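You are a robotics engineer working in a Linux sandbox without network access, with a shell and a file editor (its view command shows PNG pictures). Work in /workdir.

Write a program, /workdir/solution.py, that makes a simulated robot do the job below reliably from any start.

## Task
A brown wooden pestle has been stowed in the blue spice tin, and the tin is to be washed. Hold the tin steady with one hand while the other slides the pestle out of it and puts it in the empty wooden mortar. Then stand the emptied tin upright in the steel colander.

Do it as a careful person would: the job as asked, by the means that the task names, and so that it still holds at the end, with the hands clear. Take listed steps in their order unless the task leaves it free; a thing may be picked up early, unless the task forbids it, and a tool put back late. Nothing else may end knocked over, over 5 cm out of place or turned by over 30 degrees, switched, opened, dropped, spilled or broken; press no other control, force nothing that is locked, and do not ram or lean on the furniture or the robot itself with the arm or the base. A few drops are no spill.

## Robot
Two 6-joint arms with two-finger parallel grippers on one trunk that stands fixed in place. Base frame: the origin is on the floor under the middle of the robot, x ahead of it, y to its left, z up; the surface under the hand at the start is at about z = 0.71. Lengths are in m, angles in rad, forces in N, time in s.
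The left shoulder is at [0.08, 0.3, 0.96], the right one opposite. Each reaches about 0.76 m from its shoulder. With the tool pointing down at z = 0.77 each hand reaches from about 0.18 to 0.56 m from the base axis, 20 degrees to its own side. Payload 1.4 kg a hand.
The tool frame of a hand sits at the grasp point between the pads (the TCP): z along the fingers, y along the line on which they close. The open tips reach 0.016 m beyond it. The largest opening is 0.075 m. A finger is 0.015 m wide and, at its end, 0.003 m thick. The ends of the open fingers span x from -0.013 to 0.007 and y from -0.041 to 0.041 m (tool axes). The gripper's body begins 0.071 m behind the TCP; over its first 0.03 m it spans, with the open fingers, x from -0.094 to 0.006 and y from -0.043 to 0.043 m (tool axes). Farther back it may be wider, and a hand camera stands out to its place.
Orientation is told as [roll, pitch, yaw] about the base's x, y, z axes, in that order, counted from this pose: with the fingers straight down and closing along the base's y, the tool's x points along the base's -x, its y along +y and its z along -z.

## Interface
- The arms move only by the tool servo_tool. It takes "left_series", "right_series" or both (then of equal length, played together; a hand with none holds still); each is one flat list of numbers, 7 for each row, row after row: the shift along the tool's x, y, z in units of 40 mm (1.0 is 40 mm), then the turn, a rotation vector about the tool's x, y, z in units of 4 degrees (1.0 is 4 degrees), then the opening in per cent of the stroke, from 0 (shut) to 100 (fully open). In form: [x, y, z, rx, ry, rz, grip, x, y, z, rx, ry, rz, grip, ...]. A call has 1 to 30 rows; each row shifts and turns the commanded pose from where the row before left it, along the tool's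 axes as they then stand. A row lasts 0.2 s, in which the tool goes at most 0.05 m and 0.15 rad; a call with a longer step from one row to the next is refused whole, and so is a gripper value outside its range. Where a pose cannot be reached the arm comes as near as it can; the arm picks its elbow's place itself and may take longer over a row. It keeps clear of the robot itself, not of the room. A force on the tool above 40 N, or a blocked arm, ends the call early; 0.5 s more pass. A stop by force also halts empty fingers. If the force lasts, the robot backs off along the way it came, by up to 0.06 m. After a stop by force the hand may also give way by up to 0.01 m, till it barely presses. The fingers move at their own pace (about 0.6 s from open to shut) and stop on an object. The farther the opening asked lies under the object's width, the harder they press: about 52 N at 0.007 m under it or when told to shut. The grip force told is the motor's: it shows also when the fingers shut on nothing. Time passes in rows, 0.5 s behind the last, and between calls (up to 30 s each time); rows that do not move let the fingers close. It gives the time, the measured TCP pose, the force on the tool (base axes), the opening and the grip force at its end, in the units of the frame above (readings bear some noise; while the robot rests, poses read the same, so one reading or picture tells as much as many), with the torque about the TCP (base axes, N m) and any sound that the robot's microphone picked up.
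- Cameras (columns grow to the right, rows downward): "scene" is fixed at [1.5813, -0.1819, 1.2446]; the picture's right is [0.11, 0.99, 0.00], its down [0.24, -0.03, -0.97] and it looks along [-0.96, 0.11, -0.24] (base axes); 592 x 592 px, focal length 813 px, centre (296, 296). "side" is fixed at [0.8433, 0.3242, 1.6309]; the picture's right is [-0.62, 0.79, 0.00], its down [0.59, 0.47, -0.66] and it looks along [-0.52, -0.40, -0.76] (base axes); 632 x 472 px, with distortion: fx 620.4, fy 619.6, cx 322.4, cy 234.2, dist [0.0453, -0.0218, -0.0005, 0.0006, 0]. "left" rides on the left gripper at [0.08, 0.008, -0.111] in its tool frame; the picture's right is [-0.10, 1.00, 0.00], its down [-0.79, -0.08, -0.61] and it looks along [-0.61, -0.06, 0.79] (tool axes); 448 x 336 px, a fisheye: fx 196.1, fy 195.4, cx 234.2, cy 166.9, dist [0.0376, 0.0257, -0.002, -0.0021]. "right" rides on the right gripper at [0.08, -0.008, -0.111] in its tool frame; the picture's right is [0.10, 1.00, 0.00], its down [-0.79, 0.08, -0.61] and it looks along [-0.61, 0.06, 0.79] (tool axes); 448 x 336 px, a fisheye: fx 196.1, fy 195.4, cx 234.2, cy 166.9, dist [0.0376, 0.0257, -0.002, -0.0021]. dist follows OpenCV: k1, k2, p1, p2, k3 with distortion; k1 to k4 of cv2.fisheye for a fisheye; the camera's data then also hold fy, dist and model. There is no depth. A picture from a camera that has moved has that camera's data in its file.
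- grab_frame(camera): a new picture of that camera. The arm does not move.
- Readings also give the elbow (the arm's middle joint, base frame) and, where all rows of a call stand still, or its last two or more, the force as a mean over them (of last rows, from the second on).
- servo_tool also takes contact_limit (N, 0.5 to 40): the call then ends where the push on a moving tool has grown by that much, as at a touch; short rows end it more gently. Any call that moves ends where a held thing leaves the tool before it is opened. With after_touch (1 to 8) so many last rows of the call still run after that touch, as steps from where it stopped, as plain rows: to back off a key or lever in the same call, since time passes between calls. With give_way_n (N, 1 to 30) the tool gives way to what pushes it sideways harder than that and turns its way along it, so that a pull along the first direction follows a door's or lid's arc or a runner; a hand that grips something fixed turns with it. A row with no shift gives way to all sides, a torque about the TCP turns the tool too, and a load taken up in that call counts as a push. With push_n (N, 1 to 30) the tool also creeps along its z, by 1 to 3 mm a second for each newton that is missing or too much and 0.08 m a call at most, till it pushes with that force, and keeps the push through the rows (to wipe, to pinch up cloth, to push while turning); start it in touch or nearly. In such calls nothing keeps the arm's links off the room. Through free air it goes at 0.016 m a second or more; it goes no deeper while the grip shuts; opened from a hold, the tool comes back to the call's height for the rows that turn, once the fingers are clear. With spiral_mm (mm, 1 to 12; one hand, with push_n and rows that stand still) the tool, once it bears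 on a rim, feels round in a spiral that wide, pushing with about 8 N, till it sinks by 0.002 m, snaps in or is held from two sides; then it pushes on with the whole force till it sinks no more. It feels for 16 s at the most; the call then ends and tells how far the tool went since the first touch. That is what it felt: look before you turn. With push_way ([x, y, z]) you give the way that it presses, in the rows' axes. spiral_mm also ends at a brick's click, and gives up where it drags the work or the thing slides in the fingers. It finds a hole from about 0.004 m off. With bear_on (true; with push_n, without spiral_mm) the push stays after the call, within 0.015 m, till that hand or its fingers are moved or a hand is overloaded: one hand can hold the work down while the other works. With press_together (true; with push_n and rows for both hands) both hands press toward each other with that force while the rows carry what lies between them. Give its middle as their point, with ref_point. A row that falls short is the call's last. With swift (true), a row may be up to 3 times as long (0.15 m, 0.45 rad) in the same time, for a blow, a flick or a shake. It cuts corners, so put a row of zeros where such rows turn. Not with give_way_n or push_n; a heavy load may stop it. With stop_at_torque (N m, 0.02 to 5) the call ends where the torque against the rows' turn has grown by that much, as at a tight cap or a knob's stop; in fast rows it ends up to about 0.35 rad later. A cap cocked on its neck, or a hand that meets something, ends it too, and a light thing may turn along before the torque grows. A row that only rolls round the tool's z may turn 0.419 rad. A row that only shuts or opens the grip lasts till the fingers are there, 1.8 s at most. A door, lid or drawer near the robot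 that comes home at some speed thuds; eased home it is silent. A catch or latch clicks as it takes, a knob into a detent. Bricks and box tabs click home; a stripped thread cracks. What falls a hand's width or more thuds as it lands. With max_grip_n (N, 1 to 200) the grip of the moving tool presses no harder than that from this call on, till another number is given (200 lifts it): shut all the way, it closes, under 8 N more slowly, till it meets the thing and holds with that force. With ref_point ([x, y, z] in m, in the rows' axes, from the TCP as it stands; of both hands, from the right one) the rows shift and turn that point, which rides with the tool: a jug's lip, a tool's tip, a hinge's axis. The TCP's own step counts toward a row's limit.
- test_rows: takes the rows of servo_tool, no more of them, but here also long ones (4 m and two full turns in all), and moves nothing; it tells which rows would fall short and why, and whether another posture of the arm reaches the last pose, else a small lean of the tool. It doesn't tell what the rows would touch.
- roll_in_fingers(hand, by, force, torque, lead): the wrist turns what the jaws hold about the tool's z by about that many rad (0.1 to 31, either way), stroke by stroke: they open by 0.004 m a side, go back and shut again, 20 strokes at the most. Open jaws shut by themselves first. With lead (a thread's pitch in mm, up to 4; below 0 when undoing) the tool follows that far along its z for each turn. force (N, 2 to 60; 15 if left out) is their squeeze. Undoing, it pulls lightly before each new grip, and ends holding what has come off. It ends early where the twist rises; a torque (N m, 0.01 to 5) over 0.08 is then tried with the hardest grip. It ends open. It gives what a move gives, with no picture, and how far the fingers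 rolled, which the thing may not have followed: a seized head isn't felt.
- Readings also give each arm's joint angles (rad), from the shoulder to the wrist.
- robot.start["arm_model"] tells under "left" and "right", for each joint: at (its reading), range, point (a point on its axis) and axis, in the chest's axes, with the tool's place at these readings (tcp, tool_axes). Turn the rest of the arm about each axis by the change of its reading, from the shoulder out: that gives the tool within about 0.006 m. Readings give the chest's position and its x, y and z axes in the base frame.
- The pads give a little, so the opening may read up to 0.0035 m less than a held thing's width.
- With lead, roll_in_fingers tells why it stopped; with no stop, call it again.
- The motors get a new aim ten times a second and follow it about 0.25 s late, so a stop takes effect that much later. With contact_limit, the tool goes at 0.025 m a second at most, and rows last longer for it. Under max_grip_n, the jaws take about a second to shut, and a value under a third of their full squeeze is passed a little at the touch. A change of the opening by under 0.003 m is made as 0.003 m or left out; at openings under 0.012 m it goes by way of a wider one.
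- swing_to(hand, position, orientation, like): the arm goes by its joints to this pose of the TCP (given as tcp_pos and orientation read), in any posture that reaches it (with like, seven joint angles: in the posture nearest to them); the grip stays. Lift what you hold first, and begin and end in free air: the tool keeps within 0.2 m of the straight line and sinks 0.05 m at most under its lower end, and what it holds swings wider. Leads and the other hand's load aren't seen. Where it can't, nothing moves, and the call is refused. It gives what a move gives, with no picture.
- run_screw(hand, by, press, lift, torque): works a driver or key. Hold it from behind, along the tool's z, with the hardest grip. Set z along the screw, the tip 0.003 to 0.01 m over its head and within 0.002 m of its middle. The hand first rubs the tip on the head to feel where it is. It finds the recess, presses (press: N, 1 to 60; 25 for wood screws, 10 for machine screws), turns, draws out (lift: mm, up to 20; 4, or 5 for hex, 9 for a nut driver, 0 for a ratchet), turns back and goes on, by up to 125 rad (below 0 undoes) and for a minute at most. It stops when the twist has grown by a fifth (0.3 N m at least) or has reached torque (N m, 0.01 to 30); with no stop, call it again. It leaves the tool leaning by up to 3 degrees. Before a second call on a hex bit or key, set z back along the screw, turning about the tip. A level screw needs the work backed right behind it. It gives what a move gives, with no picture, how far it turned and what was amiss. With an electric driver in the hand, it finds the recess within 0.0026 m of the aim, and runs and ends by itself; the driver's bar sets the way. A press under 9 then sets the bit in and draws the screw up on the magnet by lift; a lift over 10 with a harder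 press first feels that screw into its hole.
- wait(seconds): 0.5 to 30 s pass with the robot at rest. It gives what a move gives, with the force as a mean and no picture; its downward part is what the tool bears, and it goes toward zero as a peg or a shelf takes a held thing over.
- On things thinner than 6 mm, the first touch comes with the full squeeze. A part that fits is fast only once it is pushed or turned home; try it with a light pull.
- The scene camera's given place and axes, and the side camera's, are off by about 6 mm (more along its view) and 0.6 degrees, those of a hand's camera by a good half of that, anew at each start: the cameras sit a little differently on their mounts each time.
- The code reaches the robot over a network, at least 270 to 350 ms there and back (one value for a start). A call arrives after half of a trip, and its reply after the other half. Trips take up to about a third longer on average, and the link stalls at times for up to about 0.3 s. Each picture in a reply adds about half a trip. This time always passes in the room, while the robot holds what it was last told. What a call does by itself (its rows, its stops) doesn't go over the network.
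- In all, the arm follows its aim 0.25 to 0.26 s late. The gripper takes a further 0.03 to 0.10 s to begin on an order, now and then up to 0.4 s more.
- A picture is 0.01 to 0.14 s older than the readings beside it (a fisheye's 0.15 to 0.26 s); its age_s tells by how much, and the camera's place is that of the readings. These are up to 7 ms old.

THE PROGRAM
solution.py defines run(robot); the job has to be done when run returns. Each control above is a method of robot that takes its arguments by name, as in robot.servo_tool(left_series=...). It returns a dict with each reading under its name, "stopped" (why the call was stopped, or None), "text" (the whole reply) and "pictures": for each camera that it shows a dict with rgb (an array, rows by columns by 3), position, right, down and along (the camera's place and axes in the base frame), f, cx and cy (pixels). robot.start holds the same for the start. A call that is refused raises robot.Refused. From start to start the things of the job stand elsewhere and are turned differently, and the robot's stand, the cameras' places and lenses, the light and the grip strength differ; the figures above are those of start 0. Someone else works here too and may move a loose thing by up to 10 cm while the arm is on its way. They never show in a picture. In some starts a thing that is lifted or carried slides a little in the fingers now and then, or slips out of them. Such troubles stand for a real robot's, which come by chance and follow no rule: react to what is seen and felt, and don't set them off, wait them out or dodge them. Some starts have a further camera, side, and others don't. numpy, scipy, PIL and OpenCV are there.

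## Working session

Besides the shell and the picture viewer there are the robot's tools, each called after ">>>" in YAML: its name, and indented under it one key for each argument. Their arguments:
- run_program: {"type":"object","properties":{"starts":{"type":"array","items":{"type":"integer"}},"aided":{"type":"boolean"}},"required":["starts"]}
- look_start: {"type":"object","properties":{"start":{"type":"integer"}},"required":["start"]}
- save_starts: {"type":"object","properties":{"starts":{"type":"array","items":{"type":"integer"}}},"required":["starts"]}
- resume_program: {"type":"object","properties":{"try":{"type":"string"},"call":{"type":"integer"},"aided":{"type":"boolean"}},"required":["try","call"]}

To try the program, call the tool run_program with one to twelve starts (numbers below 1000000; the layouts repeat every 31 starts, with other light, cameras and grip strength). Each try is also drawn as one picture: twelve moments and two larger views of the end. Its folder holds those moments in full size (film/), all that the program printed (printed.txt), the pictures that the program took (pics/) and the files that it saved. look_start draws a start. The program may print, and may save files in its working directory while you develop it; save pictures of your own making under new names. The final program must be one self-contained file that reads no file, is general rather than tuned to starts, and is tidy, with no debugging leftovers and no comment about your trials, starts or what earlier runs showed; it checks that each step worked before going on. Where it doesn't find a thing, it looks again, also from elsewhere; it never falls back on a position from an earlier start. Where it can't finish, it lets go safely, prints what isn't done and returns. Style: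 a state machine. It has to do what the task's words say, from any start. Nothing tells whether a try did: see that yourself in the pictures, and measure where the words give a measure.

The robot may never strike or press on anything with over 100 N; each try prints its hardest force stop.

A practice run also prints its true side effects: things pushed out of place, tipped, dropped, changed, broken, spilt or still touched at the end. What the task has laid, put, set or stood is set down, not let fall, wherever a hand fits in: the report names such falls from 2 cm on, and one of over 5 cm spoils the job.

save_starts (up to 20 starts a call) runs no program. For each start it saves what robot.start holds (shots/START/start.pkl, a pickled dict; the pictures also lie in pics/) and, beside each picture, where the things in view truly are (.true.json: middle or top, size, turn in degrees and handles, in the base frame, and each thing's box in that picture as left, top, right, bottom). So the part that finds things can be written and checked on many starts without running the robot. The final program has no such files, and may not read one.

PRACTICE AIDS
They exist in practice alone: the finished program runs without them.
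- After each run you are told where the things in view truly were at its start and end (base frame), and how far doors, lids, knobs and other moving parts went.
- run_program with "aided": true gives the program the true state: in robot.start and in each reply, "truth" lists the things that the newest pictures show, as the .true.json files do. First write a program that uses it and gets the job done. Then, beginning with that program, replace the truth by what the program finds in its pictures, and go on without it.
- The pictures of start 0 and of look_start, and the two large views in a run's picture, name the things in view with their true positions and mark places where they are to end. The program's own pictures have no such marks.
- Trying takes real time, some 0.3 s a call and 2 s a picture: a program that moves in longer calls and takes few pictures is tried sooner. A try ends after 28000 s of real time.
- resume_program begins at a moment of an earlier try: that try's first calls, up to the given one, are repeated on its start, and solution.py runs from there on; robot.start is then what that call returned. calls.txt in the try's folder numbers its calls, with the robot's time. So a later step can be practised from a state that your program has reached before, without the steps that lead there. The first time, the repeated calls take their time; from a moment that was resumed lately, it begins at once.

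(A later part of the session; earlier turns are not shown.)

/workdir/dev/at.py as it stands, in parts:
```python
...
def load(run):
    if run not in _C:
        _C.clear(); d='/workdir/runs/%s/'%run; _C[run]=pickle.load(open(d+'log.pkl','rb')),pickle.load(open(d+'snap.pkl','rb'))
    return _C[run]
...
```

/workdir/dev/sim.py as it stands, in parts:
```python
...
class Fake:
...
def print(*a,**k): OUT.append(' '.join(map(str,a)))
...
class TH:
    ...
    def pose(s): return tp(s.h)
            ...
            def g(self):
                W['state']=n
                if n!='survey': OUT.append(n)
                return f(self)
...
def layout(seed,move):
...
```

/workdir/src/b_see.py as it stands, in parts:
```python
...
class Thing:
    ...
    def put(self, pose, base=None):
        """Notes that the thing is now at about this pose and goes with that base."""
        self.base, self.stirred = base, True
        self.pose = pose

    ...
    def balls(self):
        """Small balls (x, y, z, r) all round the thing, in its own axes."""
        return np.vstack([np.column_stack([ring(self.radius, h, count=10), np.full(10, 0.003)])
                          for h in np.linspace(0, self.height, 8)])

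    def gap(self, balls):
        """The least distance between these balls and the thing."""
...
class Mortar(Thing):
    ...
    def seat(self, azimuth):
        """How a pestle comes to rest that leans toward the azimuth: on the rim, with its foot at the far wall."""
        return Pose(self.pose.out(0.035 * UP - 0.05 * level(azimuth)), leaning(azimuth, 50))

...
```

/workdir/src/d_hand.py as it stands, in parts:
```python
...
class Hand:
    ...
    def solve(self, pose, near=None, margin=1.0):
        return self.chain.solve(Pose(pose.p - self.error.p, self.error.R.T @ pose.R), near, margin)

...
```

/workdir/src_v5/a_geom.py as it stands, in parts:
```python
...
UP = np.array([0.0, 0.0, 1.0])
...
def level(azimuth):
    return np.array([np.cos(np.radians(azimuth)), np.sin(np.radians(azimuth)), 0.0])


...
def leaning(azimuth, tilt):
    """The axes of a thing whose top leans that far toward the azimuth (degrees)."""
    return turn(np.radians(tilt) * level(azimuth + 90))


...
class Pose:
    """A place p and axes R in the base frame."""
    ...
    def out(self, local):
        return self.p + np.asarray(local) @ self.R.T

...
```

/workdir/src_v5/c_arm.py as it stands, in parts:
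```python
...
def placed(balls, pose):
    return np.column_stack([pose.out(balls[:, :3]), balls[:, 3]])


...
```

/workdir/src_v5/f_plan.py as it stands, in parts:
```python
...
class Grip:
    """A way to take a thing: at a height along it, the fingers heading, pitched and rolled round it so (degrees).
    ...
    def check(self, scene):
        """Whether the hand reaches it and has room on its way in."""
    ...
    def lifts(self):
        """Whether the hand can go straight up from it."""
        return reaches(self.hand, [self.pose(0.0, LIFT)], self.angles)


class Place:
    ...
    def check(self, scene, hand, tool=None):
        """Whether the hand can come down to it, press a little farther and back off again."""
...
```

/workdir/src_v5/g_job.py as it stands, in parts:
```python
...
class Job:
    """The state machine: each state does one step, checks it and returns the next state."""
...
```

>>> run_program:
  starts: [206,440,443,52,4,10,28,5,14,29]
  aided: true

```text
start 206: the program ran to its end; ended at 187 s after 136 calls; force stops 0; side effects: none; picture: runs/030_start206/film.png
truly, at the start (base frame, m): anise tin middle [0.6, 0.0, 0.79], turned -90.0 degrees; wooden pestle middle [0.6, 0.0, 0.826], turned -90.0 degrees; wooden mortar middle [0.629, -0.225, 0.761], turned -134.0 degrees; colander middle [0.49, 0.333, 0.772], turned -21.0 degrees; tin lid middle [0.48, -0.4, 0.72], turned -90.0 degrees; wind guard middle [0.45, -0.715, 0.809], turned -90.0 degrees; clay pot middle [0.445, -0.735, 0.844], turned -115.0 degrees; bottle cap middle [0.834, -0.342, 0.902], turned -90.0 degrees; jar lid middle [0.825, -0.242, 0.785], turned -20.0 degrees
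truly, at the end (base frame, m): anise tin middle [0.499, 0.333, 0.812], turned -60.0 degrees; wooden pestle middle [0.616, -0.258, 0.818], turned -102.0 degrees; wooden mortar middle [0.629, -0.225, 0.761], turned -134.0 degrees; colander middle [0.49, 0.333, 0.772], turned -21.0 degrees; tin lid middle [0.48, -0.4, 0.72], turned -90.0 degrees
#136 Done: the pestle is in the mortar and the tin stands in the colander.

start 440: the program ran to its end; ended at 173 s after 136 calls; force stops 0; side effects: none; picture: runs/030_start440/film.png
truly, at the start (base frame, m): anise tin middle [0.54, -0.093, 0.79], turned -90.0 degrees; wooden pestle middle [0.54, -0.093, 0.826], turned -90.0 degrees; wooden mortar middle [0.506, -0.252, 0.761], turned 2.0 degrees; colander middle [0.452, 0.215, 0.772], turned -68.0 degrees; tin lid middle [0.42, -0.493, 0.72], turned -90.0 degrees; jar lid middle [0.765, -0.335, 0.785], turned -20.0 degrees; jar lid middle [0.769, -0.246, 0.785], turned -80.0 degrees; sugar jar middle [0.764, -0.335, 0.746], turned -20.0 degrees; bottle cap middle [0.774, -0.435, 0.902], turned -90.0 degrees; salt jar middle [0.769, -0.245, 0.746], turned -80.0 degrees; fish sauce bottle middle [0.774, -0.435, 0.81], turned -90.0 degrees
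truly, at the end (base frame, m): anise tin middle [0.459, 0.213, 0.812], turned -60.0 degrees; wooden pestle middle [0.483, -0.279, 0.818], turned -88.0 degrees; wooden mortar middle [0.506, -0.252, 0.761], turned 2.0 degrees; colander middle [0.452, 0.215, 0.772], turned -68.0 degrees; tin lid middle [0.42, -0.493, 0.72], turned -90.0 degrees
#136 Done: the pestle is in the mortar and the tin stands in the colander.

start 443: the program ran to its end; ended at 184 s after 137 calls; force stops 0; side effects: none; picture: runs/030_start443/film.png
truly, at the start (base frame, m): anise tin middle [0.676, 0.0, 0.79], turned -90.0 degrees; wooden pestle middle [0.676, 0.0, 0.826], turned -90.0 degrees; wooden mortar middle [0.723, -0.307, 0.761], turned 179.0 degrees; colander middle [0.594, 0.256, 0.772], turned -81.0 degrees; tin lid middle [0.556, -0.4, 0.72], turned -90.0 degrees; wind guard middle [0.5, -0.715, 0.809], turned -90.0 degrees; clay pot middle [0.495, -0.735, 0.844], turned -115.0 degrees
truly, at the end (base frame, m): anise tin middle [0.603, 0.252, 0.812], turned -78.0 degrees; wooden pestle middle [0.703, -0.337, 0.819], turned -138.0 degrees; wooden mortar middle [0.723, -0.307, 0.761], turned 179.0 degrees; colander middle [0.594, 0.256, 0.772], turned -81.0 degrees; tin lid middle [0.556, -0.4, 0.72], turned -90.0 degrees
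truly, parts that move: cartridge cover turns from 0 (shut) to 100 (open) degrees: -0 at the start, -0 to -0 on the way, -0 at the end
#137 Done: the pestle is in the mortar and the tin stands in the colander.

start 52: the program ran to its end; ended at 216 s after 162 calls; force stops 0; side effects: none; picture: runs/030_start52/film.png
truly, at the start (base frame, m): anise tin middle [0.64, -0.159, 0.79], turned -90.0 degrees; wooden pestle middle [0.64, -0.159, 0.826], turned -90.0 degrees; wooden mortar middle [0.503, -0.36, 0.761], turned 91.0 degrees; colander middle [0.551, 0.134, 0.772], turned 67.0 degrees
truly, at the end (base frame, m): anise tin middle [0.555, 0.131, 0.812], turned -43.0 degrees; wooden pestle middle [0.476, -0.382, 0.817], turned -78.0 degrees; wooden mortar middle [0.503, -0.36, 0.761], turned 91.0 degrees; colander middle [0.551, 0.134, 0.772], turned 67.0 degrees
#162 Done: the pestle is in the mortar and the tin stands in the colander.

start 4: the program ran to its end; ended at 453 s after 333 calls; force stops 0; side effects: none; picture: runs/030_start4/film.png
truly, at the start (base frame, m): anise tin middle [0.56, 0.0, 0.79], turned -90.0 degrees; wooden pestle middle [0.56, 0.0, 0.826], turned -90.0 degrees; wooden mortar middle [0.601, -0.299, 0.761], turned -128.0 degrees; colander middle [0.477, 0.236, 0.772], turned 104.0 degrees; tin lid middle [0.44, -0.4, 0.72], turned -90.0 degrees; bottle cap middle [0.793, -0.342, 0.902], turned -90.0 degrees; jar lid middle [0.784, -0.242, 0.785], turned -20.0 degrees; fish sauce bottle middle [0.793, -0.342, 0.81], turned -90.0 degrees; sugar jar middle [0.783, -0.242, 0.746], turned -20.0 degrees; jar lid middle [0.788, -0.153, 0.785], turned -80.0 degrees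; wind guard middle [0.5, -0.715, 0.809], turned -90.0 degrees; salt jar middle [0.788, -0.152, 0.746], turned -80.0 degrees; clay pot middle [0.495, -0.735, 0.844], turned -115.0 degrees
truly, at the end (base frame, m): anise tin middle [0.48, 0.234, 0.812], turned -34.0 degrees; wooden pestle middle [0.568, -0.286, 0.818], turned -173.0 degrees; wooden mortar middle [0.601, -0.299, 0.761], turned -128.0 degrees; colander middle [0.477, 0.236, 0.772], turned 104.0 degrees; tin lid middle [0.44, -0.4, 0.72], turned -90.0 degrees
#113 take_tin: the tin slid in the fingers
#146 take_tin: the tin slid in the fingers
#180 injected ('place_tin', 0.25) [0.533 0.013 0.86 ] 0.0
#180 place_tin: the tin slipped out of the left hand
#333 Done: the pestle is in the mortar and the tin stands in the colander.

start 10: the program ran to its end; ended at 230 s after 146 calls; force stops 0; side effects: caddy tipped; caddy was dropped, not set down; picture: runs/030_start10/film.png
truly, at the start (base frame, m): anise tin middle [0.554, 0.0, 0.79], turned -90.0 degrees; wooden pestle middle [0.554, 0.0, 0.826], turned -90.0 degrees; wooden mortar middle [0.517, -0.148, 0.761], turned 11.0 degrees; colander middle [0.514, 0.23, 0.772], turned -90.0 degrees; tin lid middle [0.434, -0.4, 0.72], turned -90.0 degrees; bottle cap middle [0.788, -0.342, 0.902], turned -90.0 degrees; jar lid middle [0.779, -0.242, 0.785], turned -20.0 degrees; fish sauce bottle middle [0.788, -0.342, 0.81], turned -90.0 degrees; sugar jar middle [0.778, -0.242, 0.746], turned -20.0 degrees; jar lid middle [0.783, -0.153, 0.785], turned -80.0 degrees; wind guard middle [0.5, -0.715, 0.809], turned -90.0 degrees; salt jar middle [0.783, -0.152, 0.746], turned -80.0 degrees; clay pot middle [0.495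, -0.735, 0.844], turned -115.0 degrees
truly, at the end (base frame, m): anise tin middle [0.725, 0.025, 0.745], turned 56.0 degrees; wooden pestle middle [0.501, -0.18, 0.817], turned -85.0 degrees; wooden mortar middle [0.517, -0.148, 0.761], turned 11.0 degrees; colander middle [0.514, 0.23, 0.772], turned -90.0 degrees; tin lid middle [0.434, -0.4, 0.72], turned -90.0 degrees
#115 injected ('place_tin', 0.35) [0.555 0.037 0.89 ] 0.0
#115 place_tin: the tin slipped out of the left hand
#122 bring_tin: no hand can get at the tin
#126 bring_tin: no hand can get at the tin
#130 bring_tin: no hand can get at the tin
#134 bring_tin: no hand can get at the tin
#138 bring_tin: no hand can get at the tin
#142 bring_tin: no hand can get at the tin
#146 bring_tin: no hand can get at the tin
#146 Not done: the tin does not stand in the colander.

start 28: the program ran to its end; ended at 166 s after 121 calls; force stops 0; side effects: pestle was dropped, not set down; picture: runs/030_start28/film.png
truly, at the start (base frame, m): anise tin middle [0.59, -0.095, 0.79], turned -90.0 degrees; wooden pestle middle [0.59, -0.095, 0.826], turned -90.0 degrees; wooden mortar middle [0.643, -0.349, 0.761], turned 62.0 degrees; colander middle [0.468, 0.172, 0.772], turned 171.0 degrees
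truly, at the end (base frame, m): anise tin middle [0.475, 0.17, 0.812], turned -94.0 degrees; wooden pestle middle [0.616, -0.366, 0.817], turned -102.0 degrees; wooden mortar middle [0.645, -0.347, 0.761], turned 62.0 degrees; colander middle [0.468, 0.172, 0.772], turned 171.0 degrees; tin lid middle [0.47, -0.495, 0.72], turned -90.0 degrees
#62 injected ('place_pestle', 0.7) [ 0.664 -0.336  0.982] 0.0
#62 place_pestle: the pestle slipped out of the right hand
#121 Done: the pestle is in the mortar and the tin stands in the colander.

start 5: the program ran to its end; ended at 234 s after 146 calls; force stops 0; side effects: caddy tipped; caddy was dropped, not set down; picture: runs/030_start5/film.png
truly, at the start (base frame, m): anise tin middle [0.63, 0.0, 0.79], turned -90.0 degrees; wooden pestle middle [0.63, 0.0, 0.826], turned -90.0 degrees; wooden mortar middle [0.613, -0.217, 0.761], turned 99.0 degrees; colander middle [0.488, 0.232, 0.772], turned 2.0 degrees; tin lid middle [0.51, -0.4, 0.72], turned -90.0 degrees; wind guard middle [0.5, -0.715, 0.809], turned -90.0 degrees; clay pot middle [0.495, -0.735, 0.844], turned -115.0 degrees
truly, at the end (base frame, m): anise tin middle [0.741, -0.062, 0.745], turned -119.0 degrees; wooden pestle middle [0.611, -0.252, 0.818], turned -139.0 degrees; wooden mortar middle [0.613, -0.217, 0.761], turned 99.0 degrees; colander middle [0.488, 0.232, 0.772], turned 2.0 degrees; tin lid middle [0.51, -0.4, 0.72], turned -90.0 degrees
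#115 injected ('place_tin', 0.2) [0.622 0.001 0.835] 0.0
#115 place_tin: the tin slipped out of the left hand
#122 bring_tin: no hand can get at the tin
#126 bring_tin: no hand can get at the tin
#130 bring_tin: no hand can get at the tin
#134 bring_tin: no hand can get at the tin
#138 bring_tin: no hand can get at the tin
#142 bring_tin: no hand can get at the tin
#146 bring_tin: no hand can get at the tin
#146 Not done: the tin does not stand in the colander.

start 14: the program ran to its end; ended at 164 s after 121 calls; force stops 0; side effects: caddy was dropped, not set down; picture: runs/030_start14/film.png
truly, at the start (base frame, m): anise tin middle [0.507, 0.0, 0.79], turned -90.0 degrees; wooden pestle middle [0.507, 0.0, 0.826], turned -90.0 degrees; wooden mortar middle [0.479, -0.184, 0.761], turned 140.0 degrees; colander middle [0.467, 0.23, 0.772], turned -90.0 degrees; tin lid middle [0.387, -0.4, 0.72], turned -90.0 degrees; bottle cap middle [0.741, -0.342, 0.902], turned -90.0 degrees; jar lid middle [0.732, -0.242, 0.785], turned -20.0 degrees; fish sauce bottle middle [0.741, -0.342, 0.81], turned -90.0 degrees; sugar jar middle [0.731, -0.242, 0.746], turned -20.0 degrees; jar lid middle [0.736, -0.153, 0.785], turned -80.0 degrees; salt jar middle [0.736, -0.152, 0.746], turned -80.0 degrees; wind guard middle [0.5, -0.715, 0.809], turned -90.0 degrees; clay pot middle [0.495, -0.735, 0.844], turned -115.0 degrees
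truly, at the end (base frame, m): anise tin middle [0.466, 0.218, 0.812], turned -84.0 degrees; wooden pestle middle [0.463, -0.215, 0.817], turned -105.0 degrees; wooden mortar middle [0.479, -0.184, 0.761], turned 140.0 degrees; colander middle [0.467, 0.23, 0.772], turned -90.0 degrees; tin lid middle [0.387, -0.4, 0.72], turned -90.0 degrees
#114 injected ('place_tin', 0.9) [0.474 0.226 0.922] 0.0
#114 place_tin: the tin slipped out of the left hand
#121 Done: the pestle is in the mortar and the tin stands in the colander.

start 29: the program ran to its end; ended at 234 s after 145 calls; force stops 0; side effects: caddy tipped; caddy was dropped, not set down; picture: runs/030_start29/film.png
truly, at the start (base frame, m): anise tin middle [0.59, -0.073, 0.79], turned -90.0 degrees; wooden pestle middle [0.59, -0.073, 0.826], turned -90.0 degrees; wooden mortar middle [0.62, -0.209, 0.761], turned 173.0 degrees; colander middle [0.49, 0.208, 0.772], turned 102.0 degrees; tin lid middle [0.47, -0.473, 0.72], turned -90.0 degrees; jar lid middle [0.815, -0.315, 0.785], turned -20.0 degrees; wind guard middle [0.5, -0.715, 0.809], turned -90.0 degrees; jar lid middle [0.819, -0.226, 0.785], turned -80.0 degrees; sugar jar middle [0.814, -0.315, 0.746], turned -20.0 degrees; bottle cap middle [0.824, -0.415, 0.902], turned -90.0 degrees; clay pot middle [0.495, -0.735, 0.844], turned -115.0 degrees
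truly, at the end (base frame, m): anise tin middle [0.708, -0.109, 0.745], turned -108.0 degrees; wooden pestle middle [0.608, -0.243, 0.818], turned -71.0 degrees; wooden mortar middle [0.62, -0.209, 0.761], turned 173.0 degrees; colander middle [0.49, 0.208, 0.772], turned 102.0 degrees; tin lid middle [0.47, -0.473, 0.72], turned -90.0 degrees
#114 injected ('place_tin', 0.3) [ 0.58  -0.066  0.86 ] 0.0
#114 place_tin: the tin slipped out of the left hand
#121 bring_tin: no hand can get at the tin
#125 bring_tin: no hand can get at the tin
#129 bring_tin: no hand can get at the tin
#133 bring_tin: no hand can get at the tin
#137 bring_tin: no hand can get at the tin
#141 bring_tin: no hand can get at the tin
#145 bring_tin: no hand can get at the tin
#145 Not done: the tin does not stand in the colander.
```

```bash
cd /workdir; cp dev/final_candidate_2.py solution.py; cd dev; cat carries.py; python carries.py 2>&1 | tail -40; grep -l "slipped out" ../runs/*/printed.txt | while read f; do if ! grep -q injected $f; then echo $f; grep -E "slipped|slid|Not done" $f; fi; done
```

```text
import glob,re,sys
rows=[]
for f in sorted(glob.glob('runs/0*_*/trace.txt')):
    run=int(f[5:8])
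    if run<int(sys.argv[1]): continue
    L=open(f).read().split('\n'); cur=None; out=[]
    for l in L:
        m=re.match(r' take (\w+) (\w+) h ([\d.]+) az (-?\d+) pitch (\d+)',l)
        if m: cur=dict(t=m[1][0],h=m[3],p=m[5],w='',ih=[],ev='',n=None); out.append(cur); continue
        if l.startswith(' took') and cur: cur['w']=l.split()[1]; cur['f']=l.split()[2]
        m=re.match(r'  #(\d+) look',l)
        if m and cur:
            for c in out[-2:]:
                k=re.search(r'%s [\d.]+ e\[[^]]*\] t\d+/\d+ ih\[(-?\d+), (-?\d+), (-?\d+)\]'%{'t':'tin','p':'pes'}[c['t']],l)
                if k and c['n']!=m[1]: c['ih'].append(int(k[3])); c['n']=m[1]
        for e in('slid in','slipped out','injected'):
            if e in l and out:
                c=[c for c in out if c['t']==('p' if 'the pestle' in l else 't') or e=='injected']
                if c: c[-1]['ev']+=e.split()[0].upper()
    print(f[5:-10].replace('_start','/'),' '.join('%s%s:%s%s%s'%(c['t'],c['p'],c['w'][3:],'(%d)'%(max(c['ih'])-round(1000*float(c['h']))) if c['ih'] else '',c['ev']) for c in out if c['w'] and (c['ih'] or c['ev'])))
../runs/012_start5/printed.txt
#111 place_tin: the tin slipped out of the left hand
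#130 Not done: the tin does not stand in the colander.
../runs/016_start5/printed.txt
#129 place_tin: the tin slipped out of the left hand
../runs/017_start203/printed.txt
place_tin: the tin slipped out of the left hand
../runs/017_start204/printed.txt
draw_pestle: the pestle slipped out of the right hand
take_tin: the tin slid in the fingers
../runs/018_start203/printed.txt
#109 take_tin: the tin slid in the fingers
#150 place_tin: the tin slipped out of the left hand
#183 Not done: the tin does not stand in the colander.
../runs/018_start211/printed.txt
#77 draw_pestle: the pestle slipped out of the right hand
../runs/025_start52/printed.txt
#143 place_tin: the tin slipped out of the left hand
#176 place_tin: the tin slipped out of the left hand
#203 Not done: the tin does not stand in the colander.
../runs/026_start416/printed.txt
place_tin: the tin slipped out of the left hand
../runs/027_start427/printed.txt
take_tin: the tin slid in the fingers
place_tin: the tin slipped out of the left hand
```

View /workdir/runs/030_start10/film.png

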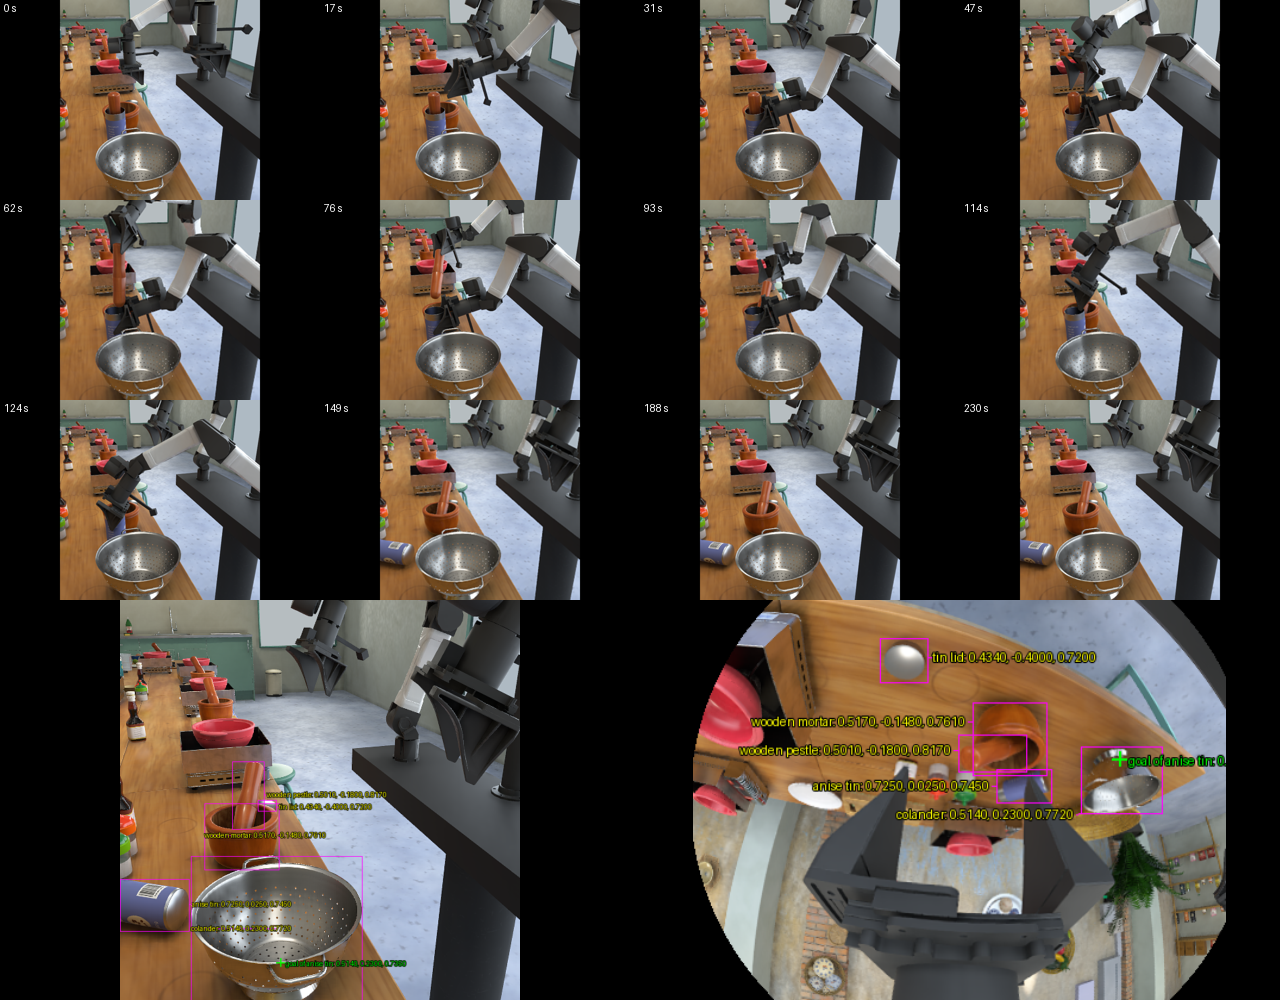

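```bash
cd /workdir/dev; python - <<'E'
import pickle,glob,numpy as np
for r in('012_start5','016_start5','018_start203','025_start52','030_start10','030_start5','030_start29','030_start4'):
    L=pickle.load(open('../runs/%s/log.pkl'%r,'rb')); last=None; print(r)
    for i,(n,k,rep) in enumerate(L):
        for x in rep.get('truth') or []:
            if x['name']=='anise tin' and i>95:
                s=(x['centre'],x['tilt'])
                if last is None or np.abs(np.subtract(s[0],last[0])).max()>0.015 or abs(s[1]-last[1])>8: print('   ',i,s,x['yaw'],rep.get('clock')); last=s
E
cat sim.py
```

```text
012_start5
    96 ([0.628, 0.001, 0.79], 0) -96.0 None
    107 ([0.621, 0.006, 0.809], 2) -96.0 134.9
    111 ([0.56, -0.081, 0.745], 90) -29.0 141.9
016_start5
    96 ([0.63, 0.001, 0.79], 0) -91.0 128.5
    116 ([0.625, 0.005, 0.81], 2) -88.0 145.3
    120 ([0.484, 0.225, 0.958], 3) -83.0 155.7
    121 ([0.481, 0.225, 0.936], 3) -80.0 157.2
    129 ([0.491, 0.232, 0.813], 2) -78.0 164.7
018_start203
    96 ([0.503, 0.0, 0.79], 0) -90.0 142.2
    137 ([0.492, 0.006, 0.818], 1) -81.0 190.0
    141 ([0.399, 0.26, 0.988], 2) -81.0 200.1
    142 ([0.399, 0.26, 0.95], 1) -81.0 201.6
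    150 ([0.354, 0.291, 0.817], 36) -83.0 209.5
025_start52
    96 ([0.631, -0.157, 0.799], 3) -91.0 None
    98 ([0.471, -0.112, 0.837], 3) -74.0 134.2
    106 ([0.465, -0.117, 0.805], 1) -74.0 141.7
    110 ([0.462, -0.121, 0.79], 1) -75.0 146.0
    139 ([0.462, -0.114, 0.811], 1) -74.0 186.8
    143 ([0.471, -0.136, 0.79], 0) -73.0 193.8
    172 ([0.469, -0.13, 0.81], 1) -74.0 243.0
    176 ([0.583, -0.115, 0.746], 90) -87.0 250.0
030_start10
    96 ([0.556, 0.0, 0.79], 0) -90.0 None
    109 ([0.551, 0.003, 0.814], 2) -90.0 130.5
    113 ([0.543, 0.045, 0.963], 7) -91.0 136.4
    114 ([0.706, -0.005, 0.746], 90) -122.0 137.8
    115 ([0.722, 0.02, 0.745], 90) 58.0 139.6
030_start5
    96 ([0.63, 0.0, 0.79], 0) -93.0 None
    109 ([0.624, 0.005, 0.811], 2) -93.0 134.0
    113 ([0.614, 0.007, 0.912], 4) -96.0 139.3
    114 ([0.741, -0.062, 0.745], 91) -119.0 140.7
030_start29
    96 ([0.591, -0.073, 0.79], 0) -92.0 122.4
    108 ([0.585, -0.071, 0.808], 2) -95.0 132.4
    112 ([0.571, -0.059, 0.937], 5) -96.0 138.7
    113 ([0.707, -0.113, 0.745], 90) -108.0 140.1
030_start4
    96 ([0.561, 0.0, 0.79], 0) -90.0 127.7
    141 ([0.542, 0.011, 0.796], 1) -82.0 178.4
    174 ([0.536, 0.017, 0.816], 1) -82.0 217.3
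    178 ([0.52, 0.019, 0.94], 9) -74.0 222.7
    179 ([0.61, -0.1, 0.745], 90) -145.0 224.4
    209 ([0.603, -0.102, 0.769], 91) -147.0 274.4
    213 ([0.432, -0.072, 0.932], 106) 101.0 285.7
    214 ([0.452, -0.061, 0.801], 87) 125.0 287.9
    222 ([0.45, -0.06, 0.778], 88) 123.0 294.6
    230 ([0.44, -0.058, 0.745], 91) 117.0 303.2
    258 ([0.436, -0.057, 0.775], 90) 118.0 348.1
    262 ([0.416, -0.092, 0.872], 36) -96.0 361.1
    263 ([0.459, -0.054, 0.834], 2) -69.0 365.5
    271 ([0.458, -0.056, 0.813], 1) -67.0 372.5
    276 ([0.455, -0.058, 0.797], 0) -67.0 377.9
    305 ([0.452, -0.056, 0.817], 1) -67.0 415.8
    309 ([0.478, 0.229, 1.001], 3) -34.0 425.9
    310 ([0.475, 0.229, 0.942], 3) -34.0 427.5
    318 ([0.477, 0.233, 0.877], 1) -34.0 435.3
    322 ([0.479, 0.234, 0.836], 1) -34.0 439.3
    326 ([0.481, 0.234, 0.812], 0) -34.0 443.6
"""Offline kinematic run of the state machine with made-up errors. usage: sim.py first last [move]"""
import os
os.environ['OMP_NUM_THREADS']=os.environ['OPENBLAS_NUM_THREADS']='1'
from lib import *
import builtins,traceback
class Fake:
    class Refused(Exception): pass
    def __init__(s,d): s.start=d
W={}; OUT=[]
def print(*a,**k): OUT.append(' '.join(map(str,a)))
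import lib; lib.print=print
def tp(h,a=None): return h.chain.forward((h.angles if a is None else a)+W['dq'][h.name])[0]
def noisy(P,s,a): return Pose(P.p+W['rng'].normal(0,s,3),turn(np.radians(W['rng'].normal(0,a,3)))@P.R)
Scene.learn_camera=staticmethod(lambda h,p:None)
def views(self,hands):
    for h in hands: h.body()
    W['looks']+=1
    return {h.name:h for h in hands}
Scene.views=views
def refine(self,views):
    for h in views.values(): h.pose=noisy(tp(h),0.0012,0.3)
    for t,u in zip(self.things,W['things']):
        P=u.pose
        t.pose=Pose(P.p+W['rng'].normal(0,0.001,3)*(1,1,0),P.R) if t.standing and not u.base else noisy(P,0.001,W['tiltnoise'] if t is self.pestle else 0.5)
        if t is self.pestle:
            top=0.19*UP; Q=t.pose
            if u.base is W['things'][2] or (u.base and u.base.name=='right' and support(u) is W['things'][2]): Q=Pose(Q.p,W['bias']@Q.R)
            t.pose=Q.shifted(P.out(top)-Q.out(top)+W['rng'].normal(0,0.001,3))
        t.seen,t.witnesses,t.stirred=0.6,2,False
Scene.refine=Scene.update=refine
Scene.settle=lambda *a:None
def survey(self):
    for t,u in zip(self.things,W['things']):
        if not t.holder: t.put(u.pose,u.base and getattr(self,u.base.name))
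    self.refine(self.views(self.hands)); return []
Scene.survey=survey
class TH:
    def __init__(s,h): s.h=h; s.name=h.name; s.carried=False
    @property
    def pose(s): return tp(s.h)
def support(u):
    m,c,t,p=W['things']; foot=u.pose.p
    for v in ((t,m,c) if u is p else (m,c)):
        if np.hypot(*(foot-v.pose.p)[:2])<v.radius and foot[2]<v.pose.p[2]+v.height: return v
def lowest(u): return placed(u.balls(),u.pose)[:,2].min() if u.pose.tilt>60 else u.pose.p[2]
def follow(self,path,**o):
    m,c,t,p=W['things']; u=W['held'].get(self.name); st=None
    for a in path:
        self.angles=a+W['rng'].normal(0,0.002,6); self.reading=self.chain.forward(self.angles)[0]
        B=np.vstack([self.chain.balls(self.angles),placed(self.shape,tp(self))])
        for v in W['things']:
            near=v in(t,p) and min(x.off_axis(tp(self).p) for x in (t,p))<0.04
            if v is not u and not near:
                g=v.gap(B)
                if u is not None and v is not support(u) and v.base is not u: g=min(g,v.gap(placed(u.balls(),u.pose))+0.003)
                if g<W['room'][0]:
                    k=int(np.argmin([v.gap(b[None]) for b in B])) if g<0 else 0
                    W['room']=(g,W['state'],self.name,v.name,'/'.join(f.name for f in traceback.extract_stack()[-5:-1] if f.name not in('g','run_along')),*([np.round(tp(self).into(B[k,:3]),3),B[k,3],'tcp',np.round(tp(self).p,3),round(heading(tp(self).axis))] if g<0 else []))
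        oh=W['job'].scene.other(self); g=apart(B,np.vstack([oh.chain.balls(oh.angles),placed(oh.shape,tp(oh))]))
        if g<W['apart'][0]: W['apart']=(g,W['state'])
        if o and u is not None:
            v=support(u)
            if lowest(u)<=(v.pose.p[2]+v.floor if v else TABLE): return 'touch'
    if os.environ.get('V'): builtins.print(W['state'],self.name,len(path),np.round(tp(self).p,3),'az %.0f pitch %.0f'%(heading(tp(self).axis),np.degrees(np.arcsin(-tp(self).axis[2]))),np.round(self.angles,2),'room %.0f'%(1000*W['job'].scene.room(self.balls())))
    return st
Hand.follow=follow
def grip(self,opening):
    m,c,t,p=W['things']; self.opening=opening; u=W['held'].pop(self.name,None)
    if opening==0:
        u=min((t,p),key=lambda x:x.off_axis(tp(self).p)+(0.02 if x is p and self.holds is None and W['want']=='tin' else 0)+(0.02 if x is t and W['want']=='pestle' else 0))
        if u.off_axis(tp(self).p)<0.02: self.width=2*u.radius-0.002; W['held'][self.name]=u; u.put(u.pose,TH(self))
        else: self.width=0.0
    else:
        self.width=opening
        if u is not None: drop(u)
    self.shape=hand_balls(round(self.width,4))
def drop(u):
    m,c,t,p=W['things']; v=support(u); P=u.pose
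    W['fall']=max(W['fall'],lowest(u)-(v.pose.p[2]+v.floor if v else TABLE))
    if u is p and v is m: u.put(m.seat(heading(P.axis)),m)
    elif P.tilt<20: u.put(Pose([*P.p[:2],v.pose.p[2]+v.floor if v else TABLE]),v)
    else: u.put(Pose([*P.p[:2],TABLE+u.radius],leaning(heading(P.axis),90)),None)
Hand.grip=grip
_take=Job.take
def take(self,g):
    W['want']=g.thing.name; OUT.append('<%s%d/%d %.1f>'%(g.hand.name[0],g.azimuth,g.pitch,g.cost)); _take(self,g)
Job.take=take
_sd=Job.set_down
def sd(self,p):
    if p.vessel is None: OUT.append('[%s]'%('lay %.0f'%(heading(p.R[:,2])%360) if p.R[2,2]<0.5 else 'stand'))
    _sd(self,p)
Job.set_down=sd
for _n,_f in list(vars(Job).items()):
    if callable(_f) and _f.__code__.co_argcount==1 and _n not in('work',):
        def _w(n,f):
            def g(self):
                W['state']=n
                if n!='survey': OUT.append(n)
                return f(self)
            g.__name__=n; setattr(Job,n,g)
        _w(_n,_f)
def layout(seed,move):
    rng=np.random.default_rng(seed); d,th=start(seed%31)
    T={n:np.array([*LAY[seed%31][n][:2],TABLE]) for n in('mortar','colander','tin')}
    if move:
        n=rng.choice(['mortar','colander','tin','tin'])
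        for _ in range(99):
            U=dict(T); U[n]=T[n]+rng.uniform(0.04,0.1)*level(rng.uniform(0,360))
            D=lambda a,b:np.linalg.norm(U[a]-U[b])
            if D('mortar','tin')>0.135 and D('tin','colander')>0.18 and D('mortar','colander')>0.23 and 0.42<U[n][0]<0.74: T=U; break
    return rng,d,T
def one(seed,mode):
    rng,d,T=layout(seed,mode=='move'); OUT.clear()
    m,c=Mortar(),Colander(); t=Tin(m,c); p=Pestle(t,m,c)
    for u in(m,c,t): u.put(Pose(T[u.name]))
    p.put(t.pose.shifted(t.floor*UP),t)
    if mode=='lie':
        p.put(m.seat(250),m); Job.SETBACKS=6
        while 1:
            top=rng.uniform(0,360); mid=T['tin']+[rng.uniform(-0.13,0.08),rng.uniform(-0.08,0.08),0.036]
            t.put(Pose(mid-0.08*level(top),leaning(top,90)))
            if min(v.gap(placed(t.balls(),t.pose)) for v in (m,c))>0.0 and mid[0]>0.42: break
        T['tin']=mid; OUT.append('top %.0f'%top)
    W.update(rng=rng,things=(m,c,t,p),held={},room=(1,),apart=(1,),fall=0,looks=0,tiltnoise=0.5,bias=leaning(rng.uniform(0,360),rng.choice([0,0,1,2,4,7])),state='',
        dq={h:np.radians(rng.normal(0,[0.8,0.8,1.0,2.2,2.2,2.2]))*(1) for h in HANDS})
    for h in HANDS:
        Hd=Hand(Fake(d),h); a=Hd.solve(Hd.park); e=Hd.chain.forward(a+W['dq'][h])[0].p-Hd.park.p
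        for _ in range(200):
            if np.linalg.norm(e)<0.015: break
            W['dq'][h]=np.radians(rng.normal(0,[0.8,0.8,1.0,2.2,2.2,2.2])); e=Hd.chain.forward(a+W['dq'][h])[0].p-Hd.park.p
    t0=time.process_time(); W['job']=J=Job(Fake(d))
    try: J.work()
    except Exception: OUT.append(traceback.format_exc()[-400:])
    ok=p.base is m and t.base is c and OUT[-1].startswith('Done')
    s=' '.join(OUT).replace('Done: the pestle is in the mortar and the tin stands in the colander.','')
    builtins.print('OK ' if ok else 'BAD',seed,{k[0]:np.round(v[:2],2).tolist() for k,v in T.items()},'cpu %.0f'%(time.process_time()-t0),'room %.0f'%(1000*W['room'][0]),*W['room'][1:],'apart %.0f'%(1000*W['apart'][0]),W['apart'][1],'fall %.0f'%(1000*W['fall']),'|',s[:900],flush=True)
LAY=pickle.load(open('/workdir/dev/lay.pkl','rb')) if os.path.exists('/workdir/dev/lay.pkl') else None
if __name__=='__main__':
    for a in sys.argv[2:]:
        r=[int(x) for x in a.split(':')]
        for seed in (range(*r) if len(r)>1 else r): one(seed,sys.argv[1])
```

```bash
cd /workdir/dev; cat > far.py <<'E'
from sim import *
import sim
pr=builtins.print
def case(seed):
    rng,d,T=layout(seed,False); J=Job(Fake(d)); m,c,t,p=J.scene.things
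    for u in(m,c): u.put(Pose(T[u.name]))
    p.put(m.seat(250),m)
    for h in J.hands: h.angles=h.solve(h.park); h.reading=h.park
    while 1:
        a=rng.uniform(-80,60); top=a+rng.normal(0,15); mid=T['tin']+rng.uniform(0.09,0.14)*level(a)+0.036*UP
        t.put(Pose(mid-0.08*level(top),leaning(top,90)))
        if min(v.gap(placed(t.balls(),t.pose)) for v in (m,c))>0: return J,mid,top
if __name__=='__main__':
  cnt=np.zeros(4)
  for seed in range(62):
    J,mid,top=case(seed); t=J.tin; out=[]
    for heights,pitches,rolls in(((0.1,0.12,0.08,0.135,0.05),(30,45,60,75),(0,-15,15,-30,30)),((0.05,0.03,0.015),(30,45,60,75),(0,-15,15,-30,30)),((0.05,0.03,0.015),(30,37,45,52,60),(0,-15,15,-30,30,-45,45))):
        G=[Grip(h,t,hh,top,pi,0.04,0,r) for h in J.hands for hh in heights for pi in pitches for r in rolls]
        out.append(sum(g.check(J.scene) and g.lifts() for g in G))
    G=[Grip(h,t,0.015,top,pi,0.04,0,r) for h in J.hands for pi in (30,37,45) for r in (0,-15,15,-30,30,-45,45)]
    out.append(sum(g.hand.solve(g.pose(),None,0.3) is not None for g in G))
    cnt+=np.array(out)>0; pr(seed,np.round(mid[:2],2),round(top),out)
  pr(cnt)
E
timeout 560 python far.py
```

```text
0 [ 0.63 -0.03] 7 [np.int64(29), np.int64(44), np.int64(74), 36]
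1 [ 0.77 -0.01] 4 [0, np.int64(2), np.int64(2), 13]
2 [ 0.69 -0.15] -51 [np.int64(4), np.int64(19), np.int64(27), 15]
3 [ 0.71 -0.17] -106 [0, 0, 0, 0]
4 [0.65 0.11] 49 [np.int64(2), np.int64(9), np.int64(14), 27]
5 [0.73 0.06] 13 [np.int64(1), np.int64(9), np.int64(14), 21]
6 [ 0.65 -0.1 ] 22 [np.int64(7), np.int64(7), np.int64(11), 27]
7 [0.76 0.02] 12 [0, 4, np.int64(5), 13]
8 [ 0.73 -0.17] -54 [np.int64(0), np.int64(0), np.int64(0), 6]
9 [0.77 0.08] 45 [0, 0, np.int64(0), 2]
10 [0.63 0.11] 43 [np.int64(0), np.int64(0), np.int64(0), 33]
11 [ 0.65 -0.01] 31 [np.int64(15), np.int64(32), np.int64(56), 30]
12 [ 0.68 -0.07] -29 [14, 40, np.int64(64), 32]
13 [0.69 0.09] -5 [np.int64(0), np.int64(4), np.int64(4), 29]
14 [0.61 0.07] 22 [np.int64(5), np.int64(12), np.int64(18), 38]
15 [0.56 0.08] 29 [np.int64(52), np.int64(58), np.int64(89), 38]
16 [ 0.73 -0.15] 9 [np.int64(8), np.int64(24), np.int64(42), 21]
17 [0.59 0.07] 43 [np.int64(35), np.int64(49), np.int64(81), 33]
18 [ 0.68 -0.09] -41 [11, 30, np.int64(44), 26]
19 [ 0.57 -0.04] -6 [np.int64(40), np.int64(52), np.int64(75), 42]
20 [ 0.67 -0.06] -23 [np.int64(10), np.int64(39), np.int64(66), 33]
21 [ 0.75 -0.1 ] 52 [3, 11, np.int64(18), 10]
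22 [ 0.72 -0.13] -47 [3, 8, np.int64(14), 8]
23 [0.68 0.01] 20 [np.int64(6), np.int64(19), np.int64(32), 31]
24 [ 0.69 -0.07] -29 [11, 31, np.int64(51), 30]
25 [ 0.57 -0.04] -58 [np.int64(45), 59, np.int64(80), 25]
26 [ 0.68 -0.09] -56 [np.int64(3), np.int64(2), np.int64(0), 16]
27 [ 0.67 -0.02] 29 [16, np.int64(40), np.int64(73), 29]
28 [ 0.69 -0.01] 41 [7, 25, np.int64(45), 22]
29 [ 0.67 -0.11] -26 [np.int64(0), np.int64(6), np.int64(12), 30]
30 [ 0.72 -0.01] -1 [4, np.int64(21), np.int64(33), 24]
31 [0.63 0.04] 50 [np.int64(5), np.int64(12), np.int64(20), 26]
32 [ 0.73 -0.09] -46 [0, np.int64(0), np.int64(0), 11]
33 [ 0.72 -0.1 ] -26 [5, 19, np.int64(29), 16]
34 [ 0.68 -0.15] -98 [np.int64(0), 0, 0, 0]
35 [ 0.68 -0.07] -21 [16, 46, np.int64(72), 33]
36 [ 0.71 -0.11] -59 [0, np.int64(1), np.int64(1), 9]
37 [ 0.63 -0.06] 12 [np.int64(36), np.int64(57), np.int64(93), 32]
38 [ 0.77 -0.03] -10 [0, 4, np.int64(5), 11]
39 [ 0.74 -0.12] -5 [6, np.int64(19), np.int64(33), 19]
40 [0.8  0.05] 6 [0, np.int64(0), np.int64(0), 3]
41 [0.61 0.08] 58 [np.int64(0), np.int64(0), np.int64(0), 25]
42 [0.66 0.04] 13 [np.int64(4), np.int64(10), np.int64(17), 36]
43 [0.7  0.02] 21 [9, 35, np.int64(57), 31]
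44 [ 0.64 -0.1 ] -61 [np.int64(2), np.int64(2), np.int64(3), 20]
45 [0.64 0.  ] -9 [np.int64(26), np.int64(41), np.int64(69), 37]
46 [0.52 0.13] 65 [np.int64(4), np.int64(11), np.int64(22), 25]
47 [ 0.74 -0.11] 25 [np.int64(3), np.int64(13), np.int64(22), 20]
48 [ 0.61 -0.05] -5 [np.int64(45), np.int64(67), np.int64(105), 40]
49 [ 0.69 -0.1 ] -8 [15, 38, np.int64(64), 30]
50 [0.58 0.06] 23 [np.int64(17), np.int64(34), np.int64(51), 38]
51 [0.66 0.08] 43 [19, 39, np.int64(61), 28]
52 [ 0.76 -0.15] 10 [5, 24, np.int64(39), 21]
53 [ 0.66 -0.19] -91 [8, 3, 0, 0]
54 [ 0.65 -0.09] -52 [np.int64(12), np.int64(5), np.int64(3), 23]
55 [0.68 0.06] -8 [17, np.int64(43), np.int64(75), 31]
56 [0.65 0.1 ] 26 [28, 53, np.int64(84), 34]
57 [ 0.72 -0.03] 23 [5, 27, np.int64(43), 27]
58 [ 0.66 -0.11] -35 [np.int64(11), np.int64(36), np.int64(57), 33]
59 [ 0.69 -0.09] 26 [13, 35, np.int64(63), 24]
60 [0.65 0.03] 40 [np.int64(7), np.int64(23), np.int64(40), 30]
61 [ 0.7  -0.07] -22 [np.int64(4), np.int64(15), np.int64(25), 27]
[48. 54. 52. 59.]
```

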